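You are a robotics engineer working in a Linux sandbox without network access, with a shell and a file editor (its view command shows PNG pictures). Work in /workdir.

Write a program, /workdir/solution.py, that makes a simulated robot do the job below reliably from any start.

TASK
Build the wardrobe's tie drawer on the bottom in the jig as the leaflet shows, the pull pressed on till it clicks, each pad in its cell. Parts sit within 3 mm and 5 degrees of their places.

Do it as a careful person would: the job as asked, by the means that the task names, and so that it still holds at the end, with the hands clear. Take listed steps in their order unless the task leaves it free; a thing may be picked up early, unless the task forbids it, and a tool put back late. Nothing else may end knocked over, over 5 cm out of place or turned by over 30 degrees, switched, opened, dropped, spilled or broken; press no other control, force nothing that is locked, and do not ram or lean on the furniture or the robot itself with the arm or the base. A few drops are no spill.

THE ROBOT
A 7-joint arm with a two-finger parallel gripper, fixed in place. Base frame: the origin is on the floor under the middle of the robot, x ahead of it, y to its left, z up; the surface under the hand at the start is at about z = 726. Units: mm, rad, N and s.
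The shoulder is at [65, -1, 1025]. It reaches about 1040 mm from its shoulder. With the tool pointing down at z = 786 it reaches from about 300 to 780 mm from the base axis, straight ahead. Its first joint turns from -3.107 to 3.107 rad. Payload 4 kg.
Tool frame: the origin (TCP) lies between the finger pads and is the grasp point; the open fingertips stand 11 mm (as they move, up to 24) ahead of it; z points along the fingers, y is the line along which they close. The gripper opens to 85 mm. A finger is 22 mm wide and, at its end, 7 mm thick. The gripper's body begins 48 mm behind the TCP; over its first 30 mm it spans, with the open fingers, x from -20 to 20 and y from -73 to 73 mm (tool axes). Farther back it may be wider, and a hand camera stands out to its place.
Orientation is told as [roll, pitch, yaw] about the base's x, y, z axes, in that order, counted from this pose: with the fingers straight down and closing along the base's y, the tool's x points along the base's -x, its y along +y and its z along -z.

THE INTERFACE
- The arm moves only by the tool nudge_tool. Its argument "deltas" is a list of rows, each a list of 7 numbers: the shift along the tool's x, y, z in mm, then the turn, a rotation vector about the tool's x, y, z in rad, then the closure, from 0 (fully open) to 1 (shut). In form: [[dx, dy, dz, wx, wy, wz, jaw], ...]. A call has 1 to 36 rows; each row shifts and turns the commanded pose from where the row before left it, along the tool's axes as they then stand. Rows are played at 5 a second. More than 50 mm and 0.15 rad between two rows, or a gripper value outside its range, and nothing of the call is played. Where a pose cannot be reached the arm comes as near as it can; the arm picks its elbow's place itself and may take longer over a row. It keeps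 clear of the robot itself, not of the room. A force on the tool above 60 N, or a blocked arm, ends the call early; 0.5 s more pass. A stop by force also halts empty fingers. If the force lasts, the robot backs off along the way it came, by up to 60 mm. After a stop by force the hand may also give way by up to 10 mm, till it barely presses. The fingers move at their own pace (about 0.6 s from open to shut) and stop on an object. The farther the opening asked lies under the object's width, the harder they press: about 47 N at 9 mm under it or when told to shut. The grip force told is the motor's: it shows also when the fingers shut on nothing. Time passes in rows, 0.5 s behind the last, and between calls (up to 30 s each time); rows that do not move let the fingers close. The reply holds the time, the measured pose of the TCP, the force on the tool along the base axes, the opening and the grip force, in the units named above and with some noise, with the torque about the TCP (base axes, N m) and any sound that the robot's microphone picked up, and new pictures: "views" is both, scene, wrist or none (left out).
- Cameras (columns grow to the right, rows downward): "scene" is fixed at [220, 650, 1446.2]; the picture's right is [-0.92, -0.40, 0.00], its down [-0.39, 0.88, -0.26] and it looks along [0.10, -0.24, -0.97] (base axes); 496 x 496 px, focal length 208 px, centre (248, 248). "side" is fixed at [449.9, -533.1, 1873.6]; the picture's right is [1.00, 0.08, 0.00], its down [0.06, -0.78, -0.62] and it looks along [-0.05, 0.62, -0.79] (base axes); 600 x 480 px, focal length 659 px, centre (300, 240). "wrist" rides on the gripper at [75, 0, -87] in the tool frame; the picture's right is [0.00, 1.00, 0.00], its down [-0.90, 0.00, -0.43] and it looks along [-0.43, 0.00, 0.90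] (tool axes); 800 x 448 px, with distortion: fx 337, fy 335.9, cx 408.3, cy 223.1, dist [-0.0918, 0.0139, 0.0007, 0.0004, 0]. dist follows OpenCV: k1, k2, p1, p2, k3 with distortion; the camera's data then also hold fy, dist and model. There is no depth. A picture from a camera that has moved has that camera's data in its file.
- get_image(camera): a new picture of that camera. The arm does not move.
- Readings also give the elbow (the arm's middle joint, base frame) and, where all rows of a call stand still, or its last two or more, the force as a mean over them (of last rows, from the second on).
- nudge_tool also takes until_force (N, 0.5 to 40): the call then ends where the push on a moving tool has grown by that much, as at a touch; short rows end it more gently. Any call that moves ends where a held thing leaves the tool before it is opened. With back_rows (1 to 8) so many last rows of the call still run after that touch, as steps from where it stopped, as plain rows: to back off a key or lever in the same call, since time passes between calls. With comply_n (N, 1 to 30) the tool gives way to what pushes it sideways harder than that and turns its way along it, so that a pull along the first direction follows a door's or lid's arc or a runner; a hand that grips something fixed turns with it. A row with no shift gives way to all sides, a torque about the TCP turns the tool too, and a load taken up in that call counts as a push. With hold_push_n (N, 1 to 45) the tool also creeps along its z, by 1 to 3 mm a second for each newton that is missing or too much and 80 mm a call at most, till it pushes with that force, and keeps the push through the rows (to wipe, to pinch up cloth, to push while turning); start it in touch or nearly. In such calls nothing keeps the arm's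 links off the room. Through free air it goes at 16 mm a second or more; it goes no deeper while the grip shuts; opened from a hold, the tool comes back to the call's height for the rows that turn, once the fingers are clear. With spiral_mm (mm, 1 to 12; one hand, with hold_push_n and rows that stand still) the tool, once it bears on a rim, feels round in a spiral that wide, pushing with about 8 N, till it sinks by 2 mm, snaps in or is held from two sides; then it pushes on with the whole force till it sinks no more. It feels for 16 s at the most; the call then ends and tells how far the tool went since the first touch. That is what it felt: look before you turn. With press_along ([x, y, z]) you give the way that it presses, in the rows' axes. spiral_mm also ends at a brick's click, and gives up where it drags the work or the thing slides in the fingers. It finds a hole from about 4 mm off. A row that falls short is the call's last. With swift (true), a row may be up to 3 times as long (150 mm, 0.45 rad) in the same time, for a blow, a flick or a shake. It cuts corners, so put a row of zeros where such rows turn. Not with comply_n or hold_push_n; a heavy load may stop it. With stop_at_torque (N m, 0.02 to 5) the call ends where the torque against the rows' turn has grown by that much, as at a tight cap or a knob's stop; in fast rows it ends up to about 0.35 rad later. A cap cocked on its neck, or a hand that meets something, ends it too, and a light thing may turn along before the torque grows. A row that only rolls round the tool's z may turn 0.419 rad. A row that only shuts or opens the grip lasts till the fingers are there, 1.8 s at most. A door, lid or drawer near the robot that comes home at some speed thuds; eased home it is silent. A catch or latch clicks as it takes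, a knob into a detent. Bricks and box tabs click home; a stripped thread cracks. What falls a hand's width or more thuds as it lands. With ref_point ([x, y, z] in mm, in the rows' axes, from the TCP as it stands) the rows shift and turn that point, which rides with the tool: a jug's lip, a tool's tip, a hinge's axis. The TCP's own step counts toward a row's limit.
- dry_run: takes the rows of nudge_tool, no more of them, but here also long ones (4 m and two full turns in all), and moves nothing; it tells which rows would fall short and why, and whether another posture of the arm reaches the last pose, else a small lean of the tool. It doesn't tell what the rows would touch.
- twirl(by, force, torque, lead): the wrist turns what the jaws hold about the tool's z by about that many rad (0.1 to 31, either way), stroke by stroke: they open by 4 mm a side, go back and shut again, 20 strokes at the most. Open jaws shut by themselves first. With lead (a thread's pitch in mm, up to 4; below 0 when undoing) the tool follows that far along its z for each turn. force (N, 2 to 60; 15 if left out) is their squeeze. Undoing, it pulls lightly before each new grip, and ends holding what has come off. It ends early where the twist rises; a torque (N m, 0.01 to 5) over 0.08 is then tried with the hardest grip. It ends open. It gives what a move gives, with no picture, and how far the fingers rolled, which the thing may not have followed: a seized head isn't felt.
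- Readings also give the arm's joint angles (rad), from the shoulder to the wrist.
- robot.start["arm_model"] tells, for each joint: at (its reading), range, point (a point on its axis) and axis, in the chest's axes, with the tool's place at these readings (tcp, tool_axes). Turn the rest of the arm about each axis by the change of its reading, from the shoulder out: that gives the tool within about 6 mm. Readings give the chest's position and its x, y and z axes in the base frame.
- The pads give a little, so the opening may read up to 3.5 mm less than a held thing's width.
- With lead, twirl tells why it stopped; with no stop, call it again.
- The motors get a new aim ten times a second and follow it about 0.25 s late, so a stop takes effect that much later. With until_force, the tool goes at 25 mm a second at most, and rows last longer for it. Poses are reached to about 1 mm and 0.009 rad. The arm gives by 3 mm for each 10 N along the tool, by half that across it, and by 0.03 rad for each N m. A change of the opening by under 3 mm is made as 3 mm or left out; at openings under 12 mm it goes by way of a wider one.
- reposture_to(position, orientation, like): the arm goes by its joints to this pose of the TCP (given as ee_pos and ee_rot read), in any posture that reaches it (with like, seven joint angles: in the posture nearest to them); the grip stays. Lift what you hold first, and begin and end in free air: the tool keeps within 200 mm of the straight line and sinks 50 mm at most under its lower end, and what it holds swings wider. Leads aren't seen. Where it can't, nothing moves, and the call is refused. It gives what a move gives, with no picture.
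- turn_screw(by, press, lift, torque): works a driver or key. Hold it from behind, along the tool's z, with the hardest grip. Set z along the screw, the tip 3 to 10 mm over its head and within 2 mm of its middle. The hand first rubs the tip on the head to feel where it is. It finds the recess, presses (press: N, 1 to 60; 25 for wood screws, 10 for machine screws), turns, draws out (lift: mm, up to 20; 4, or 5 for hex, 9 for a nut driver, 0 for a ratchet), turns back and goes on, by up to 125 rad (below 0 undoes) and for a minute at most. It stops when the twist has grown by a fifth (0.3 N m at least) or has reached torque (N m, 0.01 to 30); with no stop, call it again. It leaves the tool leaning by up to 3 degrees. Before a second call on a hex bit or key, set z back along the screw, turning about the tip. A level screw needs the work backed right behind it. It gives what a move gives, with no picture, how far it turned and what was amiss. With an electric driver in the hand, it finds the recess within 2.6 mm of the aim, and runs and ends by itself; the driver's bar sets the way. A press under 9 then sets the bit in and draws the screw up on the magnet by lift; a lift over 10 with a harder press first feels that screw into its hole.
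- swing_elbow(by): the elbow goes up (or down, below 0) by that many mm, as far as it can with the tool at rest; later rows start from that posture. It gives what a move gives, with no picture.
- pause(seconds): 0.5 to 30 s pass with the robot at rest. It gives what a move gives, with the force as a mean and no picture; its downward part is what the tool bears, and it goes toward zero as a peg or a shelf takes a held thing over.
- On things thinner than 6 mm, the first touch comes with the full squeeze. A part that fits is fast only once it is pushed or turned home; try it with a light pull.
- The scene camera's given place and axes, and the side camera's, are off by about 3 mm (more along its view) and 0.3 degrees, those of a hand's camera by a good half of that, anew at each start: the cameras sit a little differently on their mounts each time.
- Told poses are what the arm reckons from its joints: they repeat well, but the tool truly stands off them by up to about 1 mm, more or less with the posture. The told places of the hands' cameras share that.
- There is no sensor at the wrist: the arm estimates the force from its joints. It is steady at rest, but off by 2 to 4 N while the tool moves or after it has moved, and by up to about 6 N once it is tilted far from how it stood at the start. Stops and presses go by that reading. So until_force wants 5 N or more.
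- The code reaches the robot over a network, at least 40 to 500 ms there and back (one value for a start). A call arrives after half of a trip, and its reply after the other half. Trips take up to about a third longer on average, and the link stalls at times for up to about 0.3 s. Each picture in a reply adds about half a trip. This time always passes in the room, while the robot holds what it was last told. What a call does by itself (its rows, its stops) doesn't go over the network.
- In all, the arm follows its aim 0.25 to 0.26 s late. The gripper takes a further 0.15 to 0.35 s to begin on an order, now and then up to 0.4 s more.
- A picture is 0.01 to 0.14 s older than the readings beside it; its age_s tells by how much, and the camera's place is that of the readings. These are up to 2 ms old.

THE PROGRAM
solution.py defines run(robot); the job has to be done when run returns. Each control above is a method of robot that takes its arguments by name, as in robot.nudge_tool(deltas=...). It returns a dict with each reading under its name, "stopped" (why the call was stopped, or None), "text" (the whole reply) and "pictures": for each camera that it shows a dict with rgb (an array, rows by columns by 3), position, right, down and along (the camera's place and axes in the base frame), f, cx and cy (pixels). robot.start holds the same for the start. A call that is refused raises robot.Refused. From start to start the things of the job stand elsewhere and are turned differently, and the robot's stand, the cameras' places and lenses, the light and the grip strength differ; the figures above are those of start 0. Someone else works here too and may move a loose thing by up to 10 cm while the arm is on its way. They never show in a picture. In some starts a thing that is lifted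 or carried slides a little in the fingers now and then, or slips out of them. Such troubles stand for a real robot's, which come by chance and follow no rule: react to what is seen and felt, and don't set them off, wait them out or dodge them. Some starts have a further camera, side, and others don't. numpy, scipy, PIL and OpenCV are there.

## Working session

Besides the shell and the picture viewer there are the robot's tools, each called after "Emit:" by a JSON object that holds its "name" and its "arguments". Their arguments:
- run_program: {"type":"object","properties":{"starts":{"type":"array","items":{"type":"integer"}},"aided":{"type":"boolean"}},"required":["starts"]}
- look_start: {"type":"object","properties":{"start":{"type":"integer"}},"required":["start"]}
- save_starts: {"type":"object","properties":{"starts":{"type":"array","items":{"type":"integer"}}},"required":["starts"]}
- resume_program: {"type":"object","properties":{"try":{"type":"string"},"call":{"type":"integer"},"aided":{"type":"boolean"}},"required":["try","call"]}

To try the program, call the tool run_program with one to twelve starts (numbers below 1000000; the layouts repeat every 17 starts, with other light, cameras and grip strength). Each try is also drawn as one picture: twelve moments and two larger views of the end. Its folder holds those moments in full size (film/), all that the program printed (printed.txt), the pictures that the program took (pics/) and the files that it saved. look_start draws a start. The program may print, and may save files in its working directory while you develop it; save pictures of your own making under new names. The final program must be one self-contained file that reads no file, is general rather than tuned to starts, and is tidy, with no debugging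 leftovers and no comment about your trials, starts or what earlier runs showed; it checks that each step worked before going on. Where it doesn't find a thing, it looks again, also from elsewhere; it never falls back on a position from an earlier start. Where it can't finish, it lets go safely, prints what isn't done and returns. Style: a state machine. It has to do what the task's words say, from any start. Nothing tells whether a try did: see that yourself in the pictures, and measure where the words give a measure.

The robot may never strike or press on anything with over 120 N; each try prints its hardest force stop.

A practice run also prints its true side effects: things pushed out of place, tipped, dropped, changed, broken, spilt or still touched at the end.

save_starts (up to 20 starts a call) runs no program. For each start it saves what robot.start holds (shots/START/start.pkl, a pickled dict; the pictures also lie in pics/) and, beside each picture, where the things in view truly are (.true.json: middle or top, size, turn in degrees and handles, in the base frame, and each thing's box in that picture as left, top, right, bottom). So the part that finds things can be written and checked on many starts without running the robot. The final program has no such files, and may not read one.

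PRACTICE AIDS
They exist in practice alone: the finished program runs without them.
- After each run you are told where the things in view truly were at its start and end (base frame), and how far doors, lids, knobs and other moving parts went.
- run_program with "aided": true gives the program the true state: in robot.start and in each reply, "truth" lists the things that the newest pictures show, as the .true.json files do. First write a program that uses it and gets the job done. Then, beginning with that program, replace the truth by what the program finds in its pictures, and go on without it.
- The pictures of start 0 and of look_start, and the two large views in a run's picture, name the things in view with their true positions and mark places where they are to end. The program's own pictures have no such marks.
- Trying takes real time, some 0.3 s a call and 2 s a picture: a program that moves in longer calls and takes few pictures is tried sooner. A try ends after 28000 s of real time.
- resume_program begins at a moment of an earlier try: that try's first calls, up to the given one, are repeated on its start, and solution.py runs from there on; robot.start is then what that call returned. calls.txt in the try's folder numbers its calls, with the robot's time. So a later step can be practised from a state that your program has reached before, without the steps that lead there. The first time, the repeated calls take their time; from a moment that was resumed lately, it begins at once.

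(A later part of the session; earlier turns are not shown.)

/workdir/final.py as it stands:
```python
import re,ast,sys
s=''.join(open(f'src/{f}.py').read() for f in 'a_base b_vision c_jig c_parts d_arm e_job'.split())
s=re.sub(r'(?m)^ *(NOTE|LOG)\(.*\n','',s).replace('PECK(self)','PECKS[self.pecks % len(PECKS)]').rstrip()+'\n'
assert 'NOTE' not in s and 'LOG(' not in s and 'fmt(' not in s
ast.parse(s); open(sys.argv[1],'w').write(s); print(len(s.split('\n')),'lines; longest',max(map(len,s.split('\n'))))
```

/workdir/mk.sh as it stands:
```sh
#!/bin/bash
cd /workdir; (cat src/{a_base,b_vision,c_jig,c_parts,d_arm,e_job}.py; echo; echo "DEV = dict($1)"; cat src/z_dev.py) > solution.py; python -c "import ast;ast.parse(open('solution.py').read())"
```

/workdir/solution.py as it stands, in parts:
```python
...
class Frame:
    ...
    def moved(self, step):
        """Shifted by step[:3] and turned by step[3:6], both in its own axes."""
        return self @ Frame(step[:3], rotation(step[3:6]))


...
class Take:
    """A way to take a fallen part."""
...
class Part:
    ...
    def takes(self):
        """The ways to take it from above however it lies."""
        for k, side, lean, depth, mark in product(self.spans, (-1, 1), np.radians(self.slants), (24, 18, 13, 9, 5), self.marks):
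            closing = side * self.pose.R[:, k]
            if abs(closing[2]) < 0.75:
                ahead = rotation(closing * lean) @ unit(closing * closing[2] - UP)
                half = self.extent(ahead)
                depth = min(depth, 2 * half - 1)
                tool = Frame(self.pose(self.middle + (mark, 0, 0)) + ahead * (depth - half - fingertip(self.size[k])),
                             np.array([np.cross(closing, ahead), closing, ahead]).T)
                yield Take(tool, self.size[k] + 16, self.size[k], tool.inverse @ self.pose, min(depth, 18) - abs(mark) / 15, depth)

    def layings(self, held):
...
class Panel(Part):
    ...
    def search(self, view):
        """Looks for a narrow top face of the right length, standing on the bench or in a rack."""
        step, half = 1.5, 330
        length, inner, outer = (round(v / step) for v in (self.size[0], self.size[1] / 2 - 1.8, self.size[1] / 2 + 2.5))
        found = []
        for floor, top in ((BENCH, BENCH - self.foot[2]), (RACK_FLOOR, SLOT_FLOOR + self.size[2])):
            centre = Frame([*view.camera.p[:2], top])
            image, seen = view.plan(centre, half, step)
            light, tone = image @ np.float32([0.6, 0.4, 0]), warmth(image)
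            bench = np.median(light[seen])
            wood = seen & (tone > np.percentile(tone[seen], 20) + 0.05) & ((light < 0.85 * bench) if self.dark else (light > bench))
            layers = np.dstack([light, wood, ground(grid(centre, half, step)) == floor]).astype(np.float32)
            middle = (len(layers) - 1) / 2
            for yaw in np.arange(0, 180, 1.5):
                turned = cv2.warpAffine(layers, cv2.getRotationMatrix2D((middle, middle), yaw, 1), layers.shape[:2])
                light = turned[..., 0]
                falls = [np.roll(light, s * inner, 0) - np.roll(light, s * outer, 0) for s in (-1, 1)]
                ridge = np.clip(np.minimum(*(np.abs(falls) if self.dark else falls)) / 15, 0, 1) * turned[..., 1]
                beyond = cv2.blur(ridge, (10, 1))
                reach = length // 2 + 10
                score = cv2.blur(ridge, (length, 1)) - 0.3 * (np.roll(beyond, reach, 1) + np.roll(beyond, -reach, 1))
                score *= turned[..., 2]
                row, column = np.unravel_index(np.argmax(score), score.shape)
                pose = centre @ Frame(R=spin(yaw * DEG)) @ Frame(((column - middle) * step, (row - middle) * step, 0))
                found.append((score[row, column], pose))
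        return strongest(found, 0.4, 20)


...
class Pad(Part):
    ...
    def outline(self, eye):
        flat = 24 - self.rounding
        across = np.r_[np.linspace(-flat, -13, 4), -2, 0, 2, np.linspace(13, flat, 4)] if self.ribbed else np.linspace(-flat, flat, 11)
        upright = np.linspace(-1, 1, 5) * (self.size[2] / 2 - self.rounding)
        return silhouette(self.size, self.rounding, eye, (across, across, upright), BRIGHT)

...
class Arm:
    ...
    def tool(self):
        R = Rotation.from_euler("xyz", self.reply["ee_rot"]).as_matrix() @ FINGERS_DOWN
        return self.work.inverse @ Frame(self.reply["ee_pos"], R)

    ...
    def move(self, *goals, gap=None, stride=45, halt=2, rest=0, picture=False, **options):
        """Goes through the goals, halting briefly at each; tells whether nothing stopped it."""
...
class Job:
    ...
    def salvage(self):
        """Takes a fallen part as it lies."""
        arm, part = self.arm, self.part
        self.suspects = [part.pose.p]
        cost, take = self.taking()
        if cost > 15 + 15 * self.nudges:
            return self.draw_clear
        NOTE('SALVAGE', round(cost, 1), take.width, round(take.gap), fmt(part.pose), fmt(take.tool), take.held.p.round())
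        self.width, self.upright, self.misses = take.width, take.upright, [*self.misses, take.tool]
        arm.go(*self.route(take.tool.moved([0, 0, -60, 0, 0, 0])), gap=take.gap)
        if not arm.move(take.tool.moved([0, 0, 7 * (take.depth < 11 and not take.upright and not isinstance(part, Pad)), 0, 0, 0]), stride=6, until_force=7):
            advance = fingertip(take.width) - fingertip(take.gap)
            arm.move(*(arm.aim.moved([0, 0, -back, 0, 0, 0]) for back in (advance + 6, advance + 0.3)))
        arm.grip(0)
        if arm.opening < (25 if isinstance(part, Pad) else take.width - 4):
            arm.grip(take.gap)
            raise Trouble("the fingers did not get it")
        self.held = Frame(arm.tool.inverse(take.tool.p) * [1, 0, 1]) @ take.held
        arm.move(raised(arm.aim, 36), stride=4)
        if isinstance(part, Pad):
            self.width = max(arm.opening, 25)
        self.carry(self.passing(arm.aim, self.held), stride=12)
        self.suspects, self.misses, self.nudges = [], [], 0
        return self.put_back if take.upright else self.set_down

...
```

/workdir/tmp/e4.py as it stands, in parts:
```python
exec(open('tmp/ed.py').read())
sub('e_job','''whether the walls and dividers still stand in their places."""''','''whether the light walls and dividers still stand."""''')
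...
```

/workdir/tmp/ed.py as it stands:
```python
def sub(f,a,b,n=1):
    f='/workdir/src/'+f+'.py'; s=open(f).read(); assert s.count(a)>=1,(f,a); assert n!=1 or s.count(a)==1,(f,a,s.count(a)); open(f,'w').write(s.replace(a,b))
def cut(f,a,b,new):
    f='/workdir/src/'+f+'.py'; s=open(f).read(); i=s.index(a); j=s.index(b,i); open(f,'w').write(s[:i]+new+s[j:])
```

```bash
cd /workdir && cat > tmp/e5.py <<'E'
exec(open('tmp/ed.py').read())
sub('e_job','''        if not arm.move(take.tool.moved([0, 0, 7 * (take.depth < 11 and not take.upright and not isinstance(part, Pad)), 0, 0, 0]), stride=6, until_force=7):
''','''        thin = take.depth < 11 and not take.upright and not isinstance(part, Pad)       # then it feels for the ground
        if not arm.move(take.tool.moved([0, 0, 7 * thin, 0, 0, 0]), stride=6, until_force=7):
''')
sub('c_parts','''        for k, side, lean, depth, mark in product(self.spans, (-1, 1), np.radians(self.slants), (24, 18, 13, 9, 5), self.marks):
''','''        depths = (24, 18, 13, 9, 5)
        for k, side, lean, depth, mark in product(self.spans, (-1, 1), np.radians(self.slants), depths, self.marks):
''')
sub('c_parts','''                yield Take(tool, self.size[k] + 16, self.size[k], tool.inverse @ self.pose, min(depth, 18) - abs(mark) / 15, depth)
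''','''                merit = min(depth, 18) - abs(mark) / 15
                yield Take(tool, self.size[k] + 16, self.size[k], tool.inverse @ self.pose, merit, depth)
''')
sub('c_parts','''            wood = seen & (tone > np.percentile(tone[seen], 20) + 0.05) & ((light < 0.85 * bench) if self.dark else (light > bench))
''','''            wood = seen & (tone > np.percentile(tone[seen], 20) + 0.05)
            wood &= light < 0.85 * bench if self.dark else light > bench
''')
sub('c_parts','''        across = np.r_[np.linspace(-flat, -13, 4), -2, 0, 2, np.linspace(13, flat, 4)] if self.ribbed else np.linspace(-flat, flat, 11)
''','''        rolls = np.r_[np.linspace(-flat, -13, 4), -2, 0, 2, np.linspace(13, flat, 4)]
        across = rolls if self.ribbed else np.linspace(-flat, flat, 11)
''')
E
python tmp/e5.py; ./mk.sh ""; python mock.py 2 3 5 | tail -6; python mock.py 1 | tail -8; cp -r src src_025; python final.py solution.py; cp solution.py final_025.py
```

```text
The drawer is built.
2 time 513 pics 79
The drawer is built.
3 time 533 pics 83
The drawer is built.
5 time 507 pics 78
right watch cushion: it does not stand anywhere
Not done: right watch cushion, near ring pad, far ring pad
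1 time 679 pics 97
1745 lines; longest 125
```

Emit:
{"name": "run_program", "arguments": {"starts": [114,115,116,117,118,119,120,121,122,123,124,125]}}

```text
start 114: the program ran to its end; ended at 685 s after 404 calls; force stops 0; side effects: none; picture: runs/025_start114/film.png
truly, at the start (base frame, mm): drawer side middle [415.0, 260.0, 755.0], turned -90.0 degrees; drawer side middle [415.0, 310.0, 755.0], turned 90.0 degrees; beech drawer back middle [510.0, 447.0, 744.0], turned 5.0 degrees; walnut drawer front middle [415.0, 410.0, 765.0], turned -180.0 degrees; long divider middle [415.0, -140.0, 753.0], turned 0.0 degrees; long divider middle [415.0, -170.0, 753.0], turned 0.0 degrees; short divider middle [415.0, -200.0, 753.0], turned 0.0 degrees; short divider middle [415.0, -230.0, 753.0], turned 0.0 degrees; short divider middle [415.0, -260.0, 753.0], turned 0.0 degrees; watch cushion middle [274.0, -235.0, 737.0], turned -100.0 degrees; watch cushion middle [405.0, -350.0, 737.0], turned -83.0 degrees; watch cushion middle [507.0, -383.0, 737.0], turned 11.0 degrees; ring pad middle [681.0, -219.0, 735.0], turned -110.0 degrees; ring pad middle [584.0, 71.0, 735.0], turned -31.0 degrees; edge pull middle [563.0, 266.0, 725.0], turned 126.0 degrees; drawer bottom middle [415.0, 55.0, 736.0], turned -90.0 degrees
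truly, at the end (base frame, mm): drawer side middle [415.0, 175.0, 761.0], turned -90.0 degrees; drawer side middle [415.0, -65.0, 761.0], turned 90.0 degrees; beech drawer back middle [512.0, 56.0, 765.0], turned 90.0 degrees; walnut drawer front middle [319.0, 55.0, 771.0], turned -90.0 degrees; long divider middle [385.0, 55.0, 759.0], turned 90.0 degrees; long divider middle [447.0, 56.0, 759.0], turned 90.0 degrees; short divider middle [416.0, 114.0, 759.0], turned 0.0 degrees; short divider middle [416.0, 55.0, 759.0], turned 0.0 degrees; short divider middle [416.0, -3.0, 759.0], turned 0.0 degrees; watch cushion middle [354.0, 26.0, 758.0], turned -90.0 degrees; watch cushion middle [353.0, 85.0, 758.0], turned 0.0 degrees; watch cushion middle [353.0, 143.0, 758.0], turned 90.0 degrees; ring pad middle [478.0, -32.0, 756.0], turned -90.0 degrees; ring pad middle [415.0, -32.0, 756.0], turned -90.0 degrees; edge pull middle [310.0, 55.0, 796.0], turned -90.0 degrees; drawer bottom middle [415.0, 55.0, 736.0], turned -90.0 degrees
The drawer is built.

start 115: the program ran to its end; ended at 901 s after 413 calls; force stops 0; side effects: none; picture: runs/025_start115/film.png
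truly, at the start (base frame, mm): drawer side middle [465.0, 210.0, 755.0], turned -90.0 degrees; drawer side middle [465.0, 260.0, 755.0], turned 90.0 degrees; beech drawer back middle [465.0, 310.0, 759.0], turned -180.0 degrees; walnut drawer front middle [465.0, 360.0, 765.0], turned -180.0 degrees; long divider middle [465.0, -190.0, 753.0], turned 0.0 degrees; long divider middle [465.0, -220.0, 753.0], turned 0.0 degrees; short divider middle [465.0, -250.0, 753.0], turned 0.0 degrees; short divider middle [465.0, -280.0, 753.0], turned 0.0 degrees; short divider middle [465.0, -310.0, 753.0], turned 0.0 degrees; watch cushion middle [518.0, -487.0, 737.0], turned -9.0 degrees; watch cushion middle [635.0, -293.0, 737.0], turned 91.0 degrees; watch cushion middle [355.0, -382.0, 737.0], turned -137.0 degrees; ring pad middle [754.0, -271.0, 735.0], turned 17.0 degrees; ring pad middle [655.0, -180.0, 735.0], turned -109.0 degrees; edge pull middle [645.0, 41.0, 725.0], turned -98.0 degrees; shelf pin pack middle [365.0, -565.0, 733.0], turned -4.0 degrees
truly, at the end (base frame, mm): drawer side middle [465.0, 125.0, 761.0], turned -90.0 degrees; drawer side middle [465.0, -115.0, 761.0], turned 90.0 degrees; beech drawer back middle [562.0, 5.0, 765.0], turned 90.0 degrees; walnut drawer front middle [369.0, 5.0, 771.0], turned -90.0 degrees; long divider middle [434.0, 5.0, 759.0], turned 90.0 degrees; long divider middle [496.0, 5.0, 759.0], turned 90.0 degrees; short divider middle [466.0, 64.0, 759.0], turned 0.0 degrees; short divider middle [465.0, 5.0, 759.0], turned 0.0 degrees; short divider middle [465.0, -54.0, 759.0], turned 0.0 degrees; watch cushion middle [403.0, -25.0, 758.0], turned 0.0 degrees; watch cushion middle [403.0, 93.0, 758.0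], turned -91.0 degrees; watch cushion middle [404.0, 35.0, 758.0], turned -90.0 degrees; ring pad middle [527.0, -83.0, 756.0], turned -91.0 degrees; ring pad middle [465.0, -83.0, 756.0], turned -91.0 degrees; edge pull middle [360.0, 5.0, 796.0], turned -90.0 degrees; drawer bottom middle [465.0, 5.0, 736.0], turned -90.0 degrees
left watch cushion: the fingers did not get it
The drawer is built.

start 116: the program ran to its end; ended at 754 s after 436 calls; force stops 0; side effects: none; picture: runs/025_start116/film.png
truly, at the start (base frame, mm): drawer side middle [286.0, 513.0, 755.0], turned -45.0 degrees; drawer side middle [251.0, 548.0, 755.0], turned 135.0 degrees; beech drawer back middle [216.0, 583.0, 759.0], turned -135.0 degrees; walnut drawer front middle [180.0, 619.0, 765.0], turned -135.0 degrees; long divider middle [569.0, 230.0, 753.0], turned 45.0 degrees; long divider middle [590.0, 209.0, 753.0], turned 45.0 degrees; short divider middle [612.0, 187.0, 753.0], turned 45.0 degrees; short divider middle [633.0, 166.0, 753.0], turned 45.0 degrees; short divider middle [654.0, 145.0, 753.0], turned 45.0 degrees; watch cushion middle [761.0, 144.0, 737.0], turned 1.0 degrees; watch cushion middle [610.0, -5.0, 737.0], turned 84.0 degrees; watch cushion middle [821.0, 370.0, 737.0], turned 173.0 degrees; ring pad middle [779.0, 22.0, 735.0], turned -75.0 degrees; ring pad middle [596.0, 443.0, 735.0], turned 90.0 degrees; edge pull middle [372.0, 643.0, 725.0], turned -13.0 degrees; drawer bottom middle [431.0, 368.0, 736.0], turned -45.0 degrees
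truly, at the end (base frame, mm): drawer side middle [347.0, 453.0, 761.0], turned -45.0 degrees; drawer side middle [517.0, 284.0, 761.0], turned 135.0 degrees; beech drawer back middle [499.0, 437.0, 765.0], turned 135.0 degrees; walnut drawer front middle [363.0, 300.0, 771.0], turned -45.0 degrees; long divider middle [410.0, 347.0, 759.0], turned -45.0 degrees; long divider middle [454.0, 390.0, 759.0], turned -45.0 degrees; short divider middle [390.0, 409.0, 759.0], turned 45.0 degrees; short divider middle [432.0, 369.0, 759.0], turned 45.0 degrees; short divider middle [473.0, 327.0, 759.0], turned 45.0 degrees; watch cushion middle [366.0, 345.0, 758.0], turned 45.0 degrees; watch cushion middle [407.0, 303.0, 758.0], turned 135.0 degrees; watch cushion middle [325.0, 385.0, 758.0], turned -45.0 degrees; ring pad middle [494.0, 306.0, 756.0], turned -45.0 degrees; ring pad middle [537.0, 350.0, 756.0], turned 136.0 degrees; edge pull middle [357.0, 294.0, 796.0], turned -45.0 degrees; drawer bottom middle [431.0, 368.0, 736.0], turned -45.0 degrees
The drawer is built.

start 117: the program ran to its end; ended at 743 s after 408 calls; force stops 0; side effects: none; picture: runs/025_start117/film.png
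truly, at the start (base frame, mm): drawer side middle [180.0, 619.0, 755.0], turned -45.0 degrees; drawer side middle [145.0, 654.0, 755.0], turned 135.0 degrees; beech drawer back middle [110.0, 689.0, 759.0], turned -135.0 degrees; walnut drawer front middle [74.0, 725.0, 765.0], turned -135.0 degrees; long divider middle [463.0, 336.0, 753.0], turned 45.0 degrees; long divider middle [484.0, 315.0, 753.0], turned 45.0 degrees; short divider middle [506.0, 293.0, 753.0], turned 45.0 degrees; short divider middle [527.0, 272.0, 753.0], turned 45.0 degrees; short divider middle [548.0, 251.0, 753.0], turned 45.0 degrees; watch cushion middle [423.0, 170.0, 737.0], turned -9.0 degrees; watch cushion middle [680.0, 314.0, 737.0], turned -154.0 degrees; watch cushion middle [735.0, 507.0, 737.0], turned 43.0 degrees; ring pad middle [672.0, 205.0, 735.0], turned -78.0 degrees; ring pad middle [565.0, 477.0, 735.0], turned -67.0 degrees; edge pull middle [374.0, 677.0, 725.0], turned -47.0 degrees; drawer bottom middle [325.0, 474.0, 736.0], turned -45.0 degrees
truly, at the end (base frame, mm): drawer side middle [241.0, 559.0, 761.0], turned -45.0 degrees; drawer side middle [410.0, 390.0, 761.0], turned 135.0 degrees; beech drawer back middle [394.0, 543.0, 765.0], turned 135.0 degrees; walnut drawer front middle [257.0, 407.0, 771.0], turned -45.0 degrees; long divider middle [304.0, 453.0, 759.0], turned 135.0 degrees; long divider middle [347.0, 497.0, 759.0], turned 135.0 degrees; short divider middle [284.0, 516.0, 759.0], turned 45.0 degrees; short divider middle [326.0, 474.0, 759.0], turned 45.0 degrees; short divider middle [367.0, 434.0, 759.0], turned 45.0 degrees; watch cushion middle [302.0, 409.0, 758.0], turned 45.0 degrees; watch cushion middle [262.0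, 451.0, 758.0], turned -136.0 degrees; watch cushion middle [220.0, 491.0, 758.0], turned 45.0 degrees; ring pad middle [387.0, 412.0, 756.0], turned -45.0 degrees; ring pad middle [431.0, 456.0, 756.0], turned -45.0 degrees; edge pull middle [251.0, 400.0, 796.0], turned -45.0 degrees; drawer bottom middle [326.0, 474.0, 736.0], turned -45.0 degrees
The drawer is built.

start 118: the program ran to its end; ended at 673 s after 430 calls; force stops 0; side effects: none; picture: runs/025_start118/film.png
truly, at the start (base frame, mm): drawer side middle [180.0, 619.0, 755.0], turned -45.0 degrees; drawer side middle [145.0, 654.0, 755.0], turned 135.0 degrees; beech drawer back middle [5.0, 786.0, 744.0], turned 72.0 degrees; walnut drawer front middle [74.0, 725.0, 765.0], turned -135.0 degrees; long divider middle [463.0, 336.0, 753.0], turned 45.0 degrees; long divider middle [484.0, 315.0, 753.0], turned 45.0 degrees; short divider middle [506.0, 293.0, 753.0], turned 45.0 degrees; short divider middle [527.0, 272.0, 753.0], turned 45.0 degrees; short divider middle [548.0, 251.0, 753.0], turned 45.0 degrees; watch cushion middle [685.0, 308.0, 737.0], turned -60.0 degrees; watch cushion middle [643.0, 221.0, 737.0], turned 124.0 degrees; watch cushion middle [643.0, 420.0, 737.0], turned -136.0 degrees; ring pad middle [576.0, 160.0, 735.0], turned -138.0 degrees; ring pad middle [313.0, 248.0, 735.0], turned 155.0 degrees; edge pull middle [393.0, 675.0, 725.0], turned -21.0 degrees; drawer bottom middle [325.0, 474.0, 736.0], turned -45.0 degrees
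truly, at the end (base frame, mm): drawer side middle [241.0, 559.0, 761.0], turned -45.0 degrees; drawer side middle [411.0, 389.0, 761.0], turned 135.0 degrees; beech drawer back middle [394.0, 542.0, 765.0], turned 135.0 degrees; walnut drawer front middle [258.0, 407.0, 771.0], turned -45.0 degrees; long divider middle [304.0, 452.0, 759.0], turned 135.0 degrees; long divider middle [348.0, 496.0, 759.0], turned 135.0 degrees; short divider middle [284.0, 516.0, 759.0], turned 45.0 degrees; short divider middle [326.0, 474.0, 759.0], turned 45.0 degrees; short divider middle [368.0, 433.0, 759.0], turned 45.0 degrees; watch cushion middle [261.0, 451.0, 758.0], turned -45.0 degrees; watch cushion middle [302.0, 410.0, 758.0], turned 134.0 degrees; watch cushion middle [219.0, 492.0, 758.0], turned -135.0 degrees; ring pad middle [387.0, 411.0, 756.0], turned -45.0 degrees; ring pad middle [431.0, 457.0, 756.0], turned 135.0 degrees; edge pull middle [252.0, 400.0, 796.0], turned -45.0 degrees; drawer bottom middle [326.0, 474.0, 736.0], turned -45.0 degrees
middle short divider: the hand was stopped on its way (stopped in row 1: the held thing left the tool; the commanded pose is now the measured one)
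The drawer is built.

start 119: the program ran to its end; ended at 734 s after 419 calls; force stops 0; side effects: none; picture: runs/025_start119/film.png
truly, at the start (base frame, mm): drawer side middle [145.0, 583.0, 755.0], turned -45.0 degrees; drawer side middle [110.0, 619.0, 755.0], turned 135.0 degrees; beech drawer back middle [260.0, 679.0, 744.0], turned 147.0 degrees; walnut drawer front middle [39.0, 689.0, 765.0], turned -135.0 degrees; long divider middle [428.0, 301.0, 753.0], turned 45.0 degrees; long divider middle [449.0, 279.0, 753.0], turned 45.0 degrees; short divider middle [470.0, 258.0, 753.0], turned 45.0 degrees; short divider middle [491.0, 237.0, 753.0], turned 45.0 degrees; short divider middle [513.0, 216.0, 753.0], turned 45.0 degrees; watch cushion middle [507.0, 12.0, 737.0], turned -122.0 degrees; watch cushion middle [525.0, 105.0, 737.0], turned -6.0 degrees; watch cushion middle [714.0, 248.0, 737.0], turned -123.0 degrees; ring pad middle [726.0, 412.0, 735.0], turned 148.0 degrees; ring pad middle [403.0, 559.0, 735.0], turned 112.0 degrees; edge pull middle [528.0, 388.0, 725.0], turned -153.0 degrees; drawer bottom middle [290.0, 438.0, 736.0], turned -45.0 degrees
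truly, at the end (base frame, mm): drawer side middle [205.0, 524.0, 761.0], turned -45.0 degrees; drawer side middle [375.0, 354.0, 761.0], turned 135.0 degrees; beech drawer back middle [358.0, 507.0, 765.0], turned 135.0 degrees; walnut drawer front middle [222.0, 371.0, 771.0], turned -45.0 degrees; long divider middle [268.0, 417.0, 759.0], turned 135.0 degrees; long divider middle [312.0, 461.0, 759.0], turned 135.0 degrees; short divider middle [248.0, 480.0, 759.0], turned 45.0 degrees; short divider middle [290.0, 439.0, 759.0], turned 45.0 degrees; short divider middle [331.0, 397.0, 759.0], turned 45.0 degrees; watch cushion middle [266.0, 374.0, 758.0], turned -136.0 degrees; watch cushion middle [225.0, 416.0, 758.0], turned 45.0 degrees; watch cushion middle [183.0, 456.0, 758.0], turned -135.0 degrees; ring pad middle [397.0, 421.0, 756.0], turned 133.0 degrees; ring pad middle [352.0, 378.0, 756.0], turned 135.0 degrees; edge pull middle [216.0, 364.0, 796.0], turned -45.0 degrees; drawer bottom middle [290.0, 438.0, 736.0], turned -45.0 degrees
The drawer is built.

start 120: the program ran to its end; ended at 699 s after 445 calls; force stops 0; side effects: none; picture: runs/025_start120/film.png
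truly, at the start (base frame, mm): drawer side middle [415.0, 160.0, 755.0], turned -90.0 degrees; drawer side middle [415.0, 210.0, 755.0], turned 90.0 degrees; beech drawer back middle [415.0, 260.0, 759.0], turned -180.0 degrees; walnut drawer front middle [415.0, 310.0, 765.0], turned -180.0 degrees; long divider middle [415.0, -240.0, 753.0], turned 0.0 degrees; long divider middle [415.0, -270.0, 753.0], turned 0.0 degrees; short divider middle [415.0, -300.0, 753.0], turned 0.0 degrees; short divider middle [415.0, -330.0, 753.0], turned 0.0 degrees; short divider middle [415.0, -360.0, 753.0], turned 0.0 degrees; watch cushion middle [279.0, -360.0, 737.0], turned -9.0 degrees; watch cushion middle [293.0, -495.0, 737.0], turned -47.0 degrees; watch cushion middle [396.0, -504.0, 737.0], turned 36.0 degrees; ring pad middle [523.0, -426.0, 735.0], turned 90.0 degrees; ring pad middle [577.0, -296.0, 735.0], turned 88.0 degrees; edge pull middle [584.0, -44.0, 725.0], turned -95.0 degrees; drawer bottom middle [415.0, -45.0, 736.0], turned -90.0 degrees
truly, at the end (base frame, mm): drawer side middle [416.0, 75.0, 761.0], turned -90.0 degrees; drawer side middle [416.0, -165.0, 761.0], turned 90.0 degrees; beech drawer back middle [513.0, -45.0, 765.0], turned 90.0 degrees; walnut drawer front middle [319.0, -45.0, 771.0], turned -90.0 degrees; long divider middle [385.0, -45.0, 759.0], turned -90.0 degrees; long divider middle [447.0, -45.0, 759.0], turned -90.0 degrees; short divider middle [416.0, 14.0, 759.0], turned 0.0 degrees; short divider middle [416.0, -45.0, 759.0], turned 0.0 degrees; short divider middle [416.0, -104.0, 759.0], turned 0.0 degrees; watch cushion middle [353.0, -73.0, 758.0], turned 89.0 degrees; watch cushion middle [353.0, -15.0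, 758.0], turned 0.0 degrees; watch cushion middle [353.0, 44.0, 758.0], turned 90.0 degrees; ring pad middle [415.0, -132.0, 756.0], turned 90.0 degrees; ring pad middle [477.0, -132.0, 756.0], turned 90.0 degrees; edge pull middle [310.0, -45.0, 796.0], turned -90.0 degrees; drawer bottom middle [416.0, -45.0, 736.0], turned -90.0 degrees
The drawer is built.

start 121: the program ran to its end; ended at 545 s after 167 calls; force stops 0; side effects: none; picture: runs/025_start121/film.png
truly, at the start (base frame, mm): drawer side middle [251.0, 548.0, 755.0], turned -45.0 degrees; drawer side middle [216.0, 583.0, 755.0], turned 135.0 degrees; beech drawer back middle [180.0, 619.0, 759.0], turned -135.0 degrees; walnut drawer front middle [145.0, 654.0, 765.0], turned -135.0 degrees; long divider middle [534.0, 265.0, 753.0], turned 45.0 degrees; long divider middle [555.0, 244.0, 753.0], turned 45.0 degrees; short divider middle [576.0, 223.0, 753.0], turned 45.0 degrees; short divider middle [598.0, 202.0, 753.0], turned 45.0 degrees; short divider middle [619.0, 180.0, 753.0], turned 45.0 degrees; watch cushion middle [645.0, -21.0, 737.0], turned 92.0 degrees; watch cushion middle [764.0, 279.0, 737.0], turned 61.0 degrees; watch cushion middle [633.0, 87.0, 737.0], turned -53.0 degrees; ring pad middle [756.0, 160.0, 735.0], turned 81.0 degrees; ring pad middle [676.0, 358.0, 735.0], turned 50.0 degrees; edge pull middle [307.0, 697.0, 725.0], turned -63.0 degrees; drawer bottom middle [396.0, 403.0, 736.0], turned -45.0 degrees
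truly, at the end (base frame, mm): drawer side middle [311.0, 488.0, 761.0], turned -45.0 degrees; drawer side middle [481.0, 318.0, 761.0], turned 135.0 degrees; beech drawer back middle [180.0, 619.0, 759.0], turned -135.0 degrees; walnut drawer front middle [607.0, 187.0, 777.0], turned -135.0 degrees; long divider middle [534.0, 265.0, 753.0], turned 45.0 degrees; long divider middle [555.0, 244.0, 753.0], turned 45.0 degrees; short divider middle [576.0, 223.0, 753.0], turned 45.0 degrees; short divider middle [597.0, 201.0, 753.0], turned 45.0 degrees; short divider middle [619.0, 180.0, 753.0], turned 45.0 degrees; watch cushion middle [645.0, -21.0, 737.0], turned 92.0 degrees; watch cushion middle [764.0, 279.0, 737.0], turned 61.0 degrees; watch cushion middle [633.0, 87.0, 737.0], turned -53.0 degrees; ring pad middle [756.0, 160.0, 735.0], turned 81.0 degrees; ring pad middle [676.0, 358.0, 735.0], turned 50.0 degrees; edge pull middle [307.0, 697.0, 725.0], turned -63.0 degrees; drawer bottom middle [396.0, 403.0, 736.0], turned -45.0 degrees
front: the hand was stopped on its way (stopped in row 4: the held thing left the tool; the commanded pose is now the measured one)
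front: it does not stand anywhere
front: the hand was stopped on its way (stopped in row 8: the held thing left the tool; the commanded pose is now the measured one)
Not done: front, back, near long divider, far long divider, left short divider, middle short divider, right short divider, pull, left watch cushion, middle watch cushion, right watch cushion, near ring pad, far ring pad

start 122: the program ran to its end; ended at 753 s after 450 calls; force stops 0; side effects: none; picture: runs/025_start122/film.png
truly, at the start (base frame, mm): drawer side middle [465.0, 260.0, 755.0], turned -90.0 degrees; drawer side middle [465.0, 310.0, 755.0], turned 90.0 degrees; beech drawer back middle [469.0, 478.0, 744.0], turned -18.0 degrees; walnut drawer front middle [465.0, 410.0, 765.0], turned -180.0 degrees; long divider middle [465.0, -140.0, 753.0], turned 0.0 degrees; long divider middle [465.0, -170.0, 753.0], turned 0.0 degrees; short divider middle [465.0, -200.0, 753.0], turned 0.0 degrees; short divider middle [465.0, -230.0, 753.0], turned 0.0 degrees; short divider middle [465.0, -260.0, 753.0], turned 0.0 degrees; watch cushion middle [758.0, -252.0, 737.0], turned -102.0 degrees; watch cushion middle [605.0, -347.0, 737.0], turned 84.0 degrees; watch cushion middle [373.0, -400.0, 737.0], turned 72.0 degrees; ring pad middle [628.0, -436.0, 735.0], turned -60.0 degrees; ring pad middle [647.0, -207.0, 735.0], turned -169.0 degrees; edge pull middle [647.0, -98.0, 725.0], turned -68.0 degrees; drawer bottom middle [465.0, 55.0, 736.0], turned -90.0 degrees
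truly, at the end (base frame, mm): drawer side middle [465.0, 175.0, 761.0], turned -90.0 degrees; drawer side middle [465.0, -65.0, 761.0], turned 90.0 degrees; beech drawer back middle [562.0, 55.0, 765.0], turned 90.0 degrees; walnut drawer front middle [369.0, 55.0, 771.0], turned -90.0 degrees; long divider middle [434.0, 55.0, 759.0], turned 90.0 degrees; long divider middle [496.0, 55.0, 759.0], turned 90.0 degrees; short divider middle [465.0, 114.0, 759.0], turned 0.0 degrees; short divider middle [465.0, 55.0, 759.0], turned 0.0 degrees; short divider middle [465.0, -4.0, 759.0], turned 0.0 degrees; watch cushion middle [402.0, 145.0, 758.0], turned 0.0 degrees; watch cushion middle [403.0, 84.0, 758.0], turned 90.0 degrees; watch cushion middle [403.0, 26.0, 758.0], turned 89.0 degrees; ring pad middle [465.0, -33.0, 756.0], turned -90.0 degrees; ring pad middle [526.0, -33.0, 756.0], turned -90.0 degrees; edge pull middle [360.0, 55.0, 796.0], turned -90.0 degrees; drawer bottom middle [465.0, 55.0, 736.0], turned -90.0 degrees
pull: the hand was stopped on its way (stopped in row 5: the held thing left the tool; the commanded pose is now the measured one)
The drawer is built.

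start 123: the program ran to its end; ended at 410 s after 111 calls; force stops 0; side effects: none; picture: runs/025_start123/film.png
truly, at the start (base frame, mm): drawer side middle [216.0, 513.0, 755.0], turned -45.0 degrees; drawer side middle [180.0, 548.0, 755.0], turned 135.0 degrees; beech drawer back middle [145.0, 583.0, 759.0], turned -135.0 degrees; walnut drawer front middle [110.0, 619.0, 765.0], turned -135.0 degrees; long divider middle [499.0, 230.0, 753.0], turned 45.0 degrees; long divider middle [520.0, 209.0, 753.0], turned 45.0 degrees; short divider middle [541.0, 187.0, 753.0], turned 45.0 degrees; short divider middle [562.0, 166.0, 753.0], turned 45.0 degrees; short divider middle [583.0, 145.0, 753.0], turned 45.0 degrees; watch cushion middle [617.0, -55.0, 737.0], turned 106.0 degrees; watch cushion middle [458.0, 66.0, 737.0], turned 115.0 degrees; watch cushion middle [539.0, -6.0, 737.0], turned 165.0 degrees; ring pad middle [707.0, 121.0, 735.0], turned -145.0 degrees; ring pad middle [717.0, 303.0, 735.0], turned -130.0 degrees; edge pull middle [464.0, 507.0, 725.0], turned 81.0 degrees; drawer bottom middle [361.0, 368.0, 736.0], turned -45.0 degrees
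truly, at the end (base frame, mm): drawer side middle [207.0, 524.0, 749.0], turned -44.0 degrees; drawer side middle [180.0, 548.0, 755.0], turned 135.0 degrees; beech drawer back middle [145.0, 583.0, 759.0], turned -135.0 degrees; walnut drawer front middle [110.0, 619.0, 765.0], turned -135.0 degrees; long divider middle [499.0, 230.0, 753.0], turned 45.0 degrees; long divider middle [520.0, 209.0, 753.0], turned 45.0 degrees; short divider middle [541.0, 187.0, 753.0], turned 45.0 degrees; short divider middle [562.0, 166.0, 753.0], turned 45.0 degrees; short divider middle [583.0, 145.0, 753.0], turned 45.0 degrees; watch cushion middle [617.0, -55.0, 737.0], turned 106.0 degrees; watch cushion middle [458.0, 66.0, 737.0], turned 115.0 degrees; watch cushion middle [539.0, -6.0, 737.0], turned 165.0 degrees; ring pad middle [707.0, 121.0, 735.0], turned -145.0 degrees; ring pad middle [717.0, 303.0, 735.0], turned -130.0 degrees; edge pull middle [464.0, 507.0, 725.0], turned 81.0 degrees; drawer bottom middle [361.0, 368.0, 736.0], turned -45.0 degrees
left side: the hand was stopped on its way (stopped in row 7: the held thing left the tool; the commanded pose is now the measured one)
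left side: the fingers did not get it
left side: the fingers did not get it
Not done: left side, right side, front, back, near long divider, far long divider, left short divider, middle short divider, right short divider, pull, left watch cushion, middle watch cushion, right watch cushion, near ring pad, far ring pad

start 124: the program ran to its end; ended at 655 s after 399 calls; force stops 0; side effects: none; picture: runs/025_start124/film.png
truly, at the start (base frame, mm): drawer side middle [465.0, 260.0, 755.0], turned -90.0 degrees; drawer side middle [465.0, 310.0, 755.0], turned 90.0 degrees; beech drawer back middle [462.0, 360.0, 759.0], turned -180.0 degrees; walnut drawer front middle [465.0, 410.0, 765.0], turned -180.0 degrees; long divider middle [465.0, -140.0, 753.0], turned 0.0 degrees; long divider middle [465.0, -170.0, 753.0], turned 0.0 degrees; short divider middle [465.0, -200.0, 753.0], turned 0.0 degrees; short divider middle [465.0, -230.0, 753.0], turned 0.0 degrees; short divider middle [465.0, -260.0, 753.0], turned 0.0 degrees; watch cushion middle [521.0, -380.0, 737.0], turned 104.0 degrees; watch cushion middle [659.0, -288.0, 737.0], turned 112.0 degrees; watch cushion middle [298.0, -141.0, 737.0], turned 160.0 degrees; ring pad middle [388.0, -349.0, 735.0], turned 5.0 degrees; ring pad middle [656.0, -31.0, 735.0], turned 71.0 degrees; edge pull middle [639.0, 128.0, 725.0], turned -160.0 degrees; drawer bottom middle [465.0, 55.0, 736.0], turned -90.0 degrees
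truly, at the end (base frame, mm): drawer side middle [465.0, 175.0, 761.0], turned -90.0 degrees; drawer side middle [465.0, -65.0, 761.0], turned 90.0 degrees; beech drawer back middle [561.0, 54.0, 765.0], turned 90.0 degrees; walnut drawer front middle [369.0, 55.0, 771.0], turned -90.0 degrees; long divider middle [434.0, 55.0, 759.0], turned 90.0 degrees; long divider middle [496.0, 54.0, 759.0], turned 90.0 degrees; short divider middle [465.0, 113.0, 759.0], turned 0.0 degrees; short divider middle [465.0, 55.0, 759.0], turned 0.0 degrees; short divider middle [466.0, -4.0, 759.0], turned 0.0 degrees; watch cushion middle [403.0, 84.0, 758.0], turned -180.0 degrees; watch cushion middle [402.0, 143.0, 758.0], turned 180.0 degrees; watch cushion middle [403.0, 26.0, 758.0], turned -180.0 degrees; ring pad middle [465.0, -32.0, 756.0], turned -90.0 degrees; ring pad middle [527.0, -33.0, 756.0], turned -90.0 degrees; edge pull middle [360.0, 55.0, 796.0], turned -90.0 degrees; drawer bottom middle [465.0, 55.0, 736.0], turned -90.0 degrees
The drawer is built.

start 125: the program ran to its end; ended at 659 s after 414 calls; force stops 0; side effects: none; picture: runs/025_start125/film.png
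truly, at the start (base frame, mm): drawer side middle [251.0, 477.0, 755.0], turned -45.0 degrees; drawer side middle [216.0, 513.0, 755.0], turned 135.0 degrees; beech drawer back middle [180.0, 548.0, 759.0], turned -135.0 degrees; walnut drawer front middle [145.0, 583.0, 765.0], turned -135.0 degrees; long divider middle [534.0, 194.0, 753.0], turned 45.0 degrees; long divider middle [555.0, 173.0, 753.0], turned 45.0 degrees; short divider middle [576.0, 152.0, 753.0], turned 45.0 degrees; short divider middle [598.0, 131.0, 753.0], turned 45.0 degrees; short divider middle [619.0, 110.0, 753.0], turned 45.0 degrees; watch cushion middle [630.0, -3.0, 737.0], turned 13.0 degrees; watch cushion middle [691.0, -73.0, 737.0], turned -144.0 degrees; watch cushion middle [505.0, 8.0, 737.0], turned 114.0 degrees; ring pad middle [738.0, 11.0, 735.0], turned -175.0 degrees; ring pad middle [790.0, 94.0, 735.0], turned -124.0 degrees; edge pull middle [686.0, 311.0, 725.0], turned -75.0 degrees; drawer bottom middle [396.0, 332.0, 736.0], turned -45.0 degrees
truly, at the end (base frame, mm): drawer side middle [312.0, 417.0, 761.0], turned -45.0 degrees; drawer side middle [481.0, 247.0, 761.0], turned 135.0 degrees; beech drawer back middle [465.0, 400.0, 765.0], turned 135.0 degrees; walnut drawer front middle [328.0, 264.0, 771.0], turned -45.0 degrees; long divider middle [375.0, 310.0, 759.0], turned -45.0 degrees; long divider middle [419.0, 354.0, 759.0], turned -45.0 degrees; short divider middle [355.0, 374.0, 759.0], turned 45.0 degrees; short divider middle [397.0, 332.0, 759.0], turned 45.0 degrees; short divider middle [438.0, 291.0, 759.0], turned 45.0 degrees; watch cushion middle [290.0, 350.0, 758.0], turned 46.0 degrees; watch cushion middle [332.0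, 310.0, 758.0], turned -135.0 degrees; watch cushion middle [373.0, 269.0, 758.0], turned 136.0 degrees; ring pad middle [502.0, 314.0, 756.0], turned 136.0 degrees; ring pad middle [458.0, 270.0, 756.0], turned 136.0 degrees; edge pull middle [322.0, 258.0, 796.0], turned -45.0 degrees; drawer bottom middle [396.0, 332.0, 736.0], turned -45.0 degrees
The drawer is built.
```

```bash
cd /workdir && ls runs | tail -14 | tr '\n' ' ' && cmp solution.py final_025.py && cat runs/025_start123/printed.txt | cut -c1-150; cut -c1-130 runs/025_start123/calls.txt | tail -100 | head -60
```

```text
024_start112 024_start113 025_start114 025_start115 025_start116 025_start117 025_start118 025_start119 025_start120 025_start121 025_start122 025_start123 025_start124 025_start125 left side: the hand was stopped on its way (stopped in row 7: the held thing left the tool; the commanded pose is now the measured one)
left side: the fingers did not get it
left side: the fingers did not get it
Not done: left side, right side, front, back, near long divider, far long divider, left short divider, middle short divider, right short divider, pull
12 32.5 s nudge_tool
13 34.3 s nudge_tool
14 35.5 s nudge_tool
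15 36.3 s nudge_tool
16 37.9 s nudge_tool
17 39.8 s nudge_tool
18 40.6 s nudge_tool
19 41.8 s nudge_tool
20 42.8 s nudge_tool
21 44.8 s nudge_tool
22 46.4 s nudge_tool
23 48.8 s nudge_tool
24 50.8 s nudge_tool
25 66.0 s nudge_tool
26 69.2 s nudge_tool
27 70.6 s nudge_tool
28 72.0 s nudge_tool
29 74.3 s nudge_tool
30 76.9 s nudge_tool
31 77.7 s nudge_tool
32 79.5 s nudge_tool
33 82.1 s nudge_tool
34 83.3 s nudge_tool
35 84.1 s nudge_tool
36 85.4 s nudge_tool
37 86.4 s nudge_tool
38 87.9 s nudge_tool
39 90.8 s nudge_tool
40 92.7 s nudge_tool
41 94.6 s nudge_tool
42 96.4 s nudge_tool
43 125.0 s nudge_tool
44 128.9 s nudge_tool
45 131.9 s nudge_tool
46 133.2 s nudge_tool
47 136.8 s nudge_tool
48 138.3 s nudge_tool
49 140.2 s nudge_tool
50 141.9 s nudge_tool
51 167.6 s nudge_tool
52 171.6 s nudge_tool
53 174.6 s nudge_tool
54 176.0 s nudge_tool
55 179.6 s nudge_tool
56 181.1 s nudge_tool
57 183.0 s nudge_tool
58 184.8 s nudge_tool
59 209.3 s nudge_tool
60 213.2 s nudge_tool
61 216.2 s nudge_tool
62 217.6 s nudge_tool
63 221.2 s nudge_tool
64 222.7 s nudge_tool
65 224.5 s nudge_tool
66 226.2 s nudge_tool
67 249.1 s nudge_tool
68 252.6 s nudge_tool
69 255.6 s nudge_tool
70 257.0 s nudge_tool
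71 260.8 s nudge_tool
```

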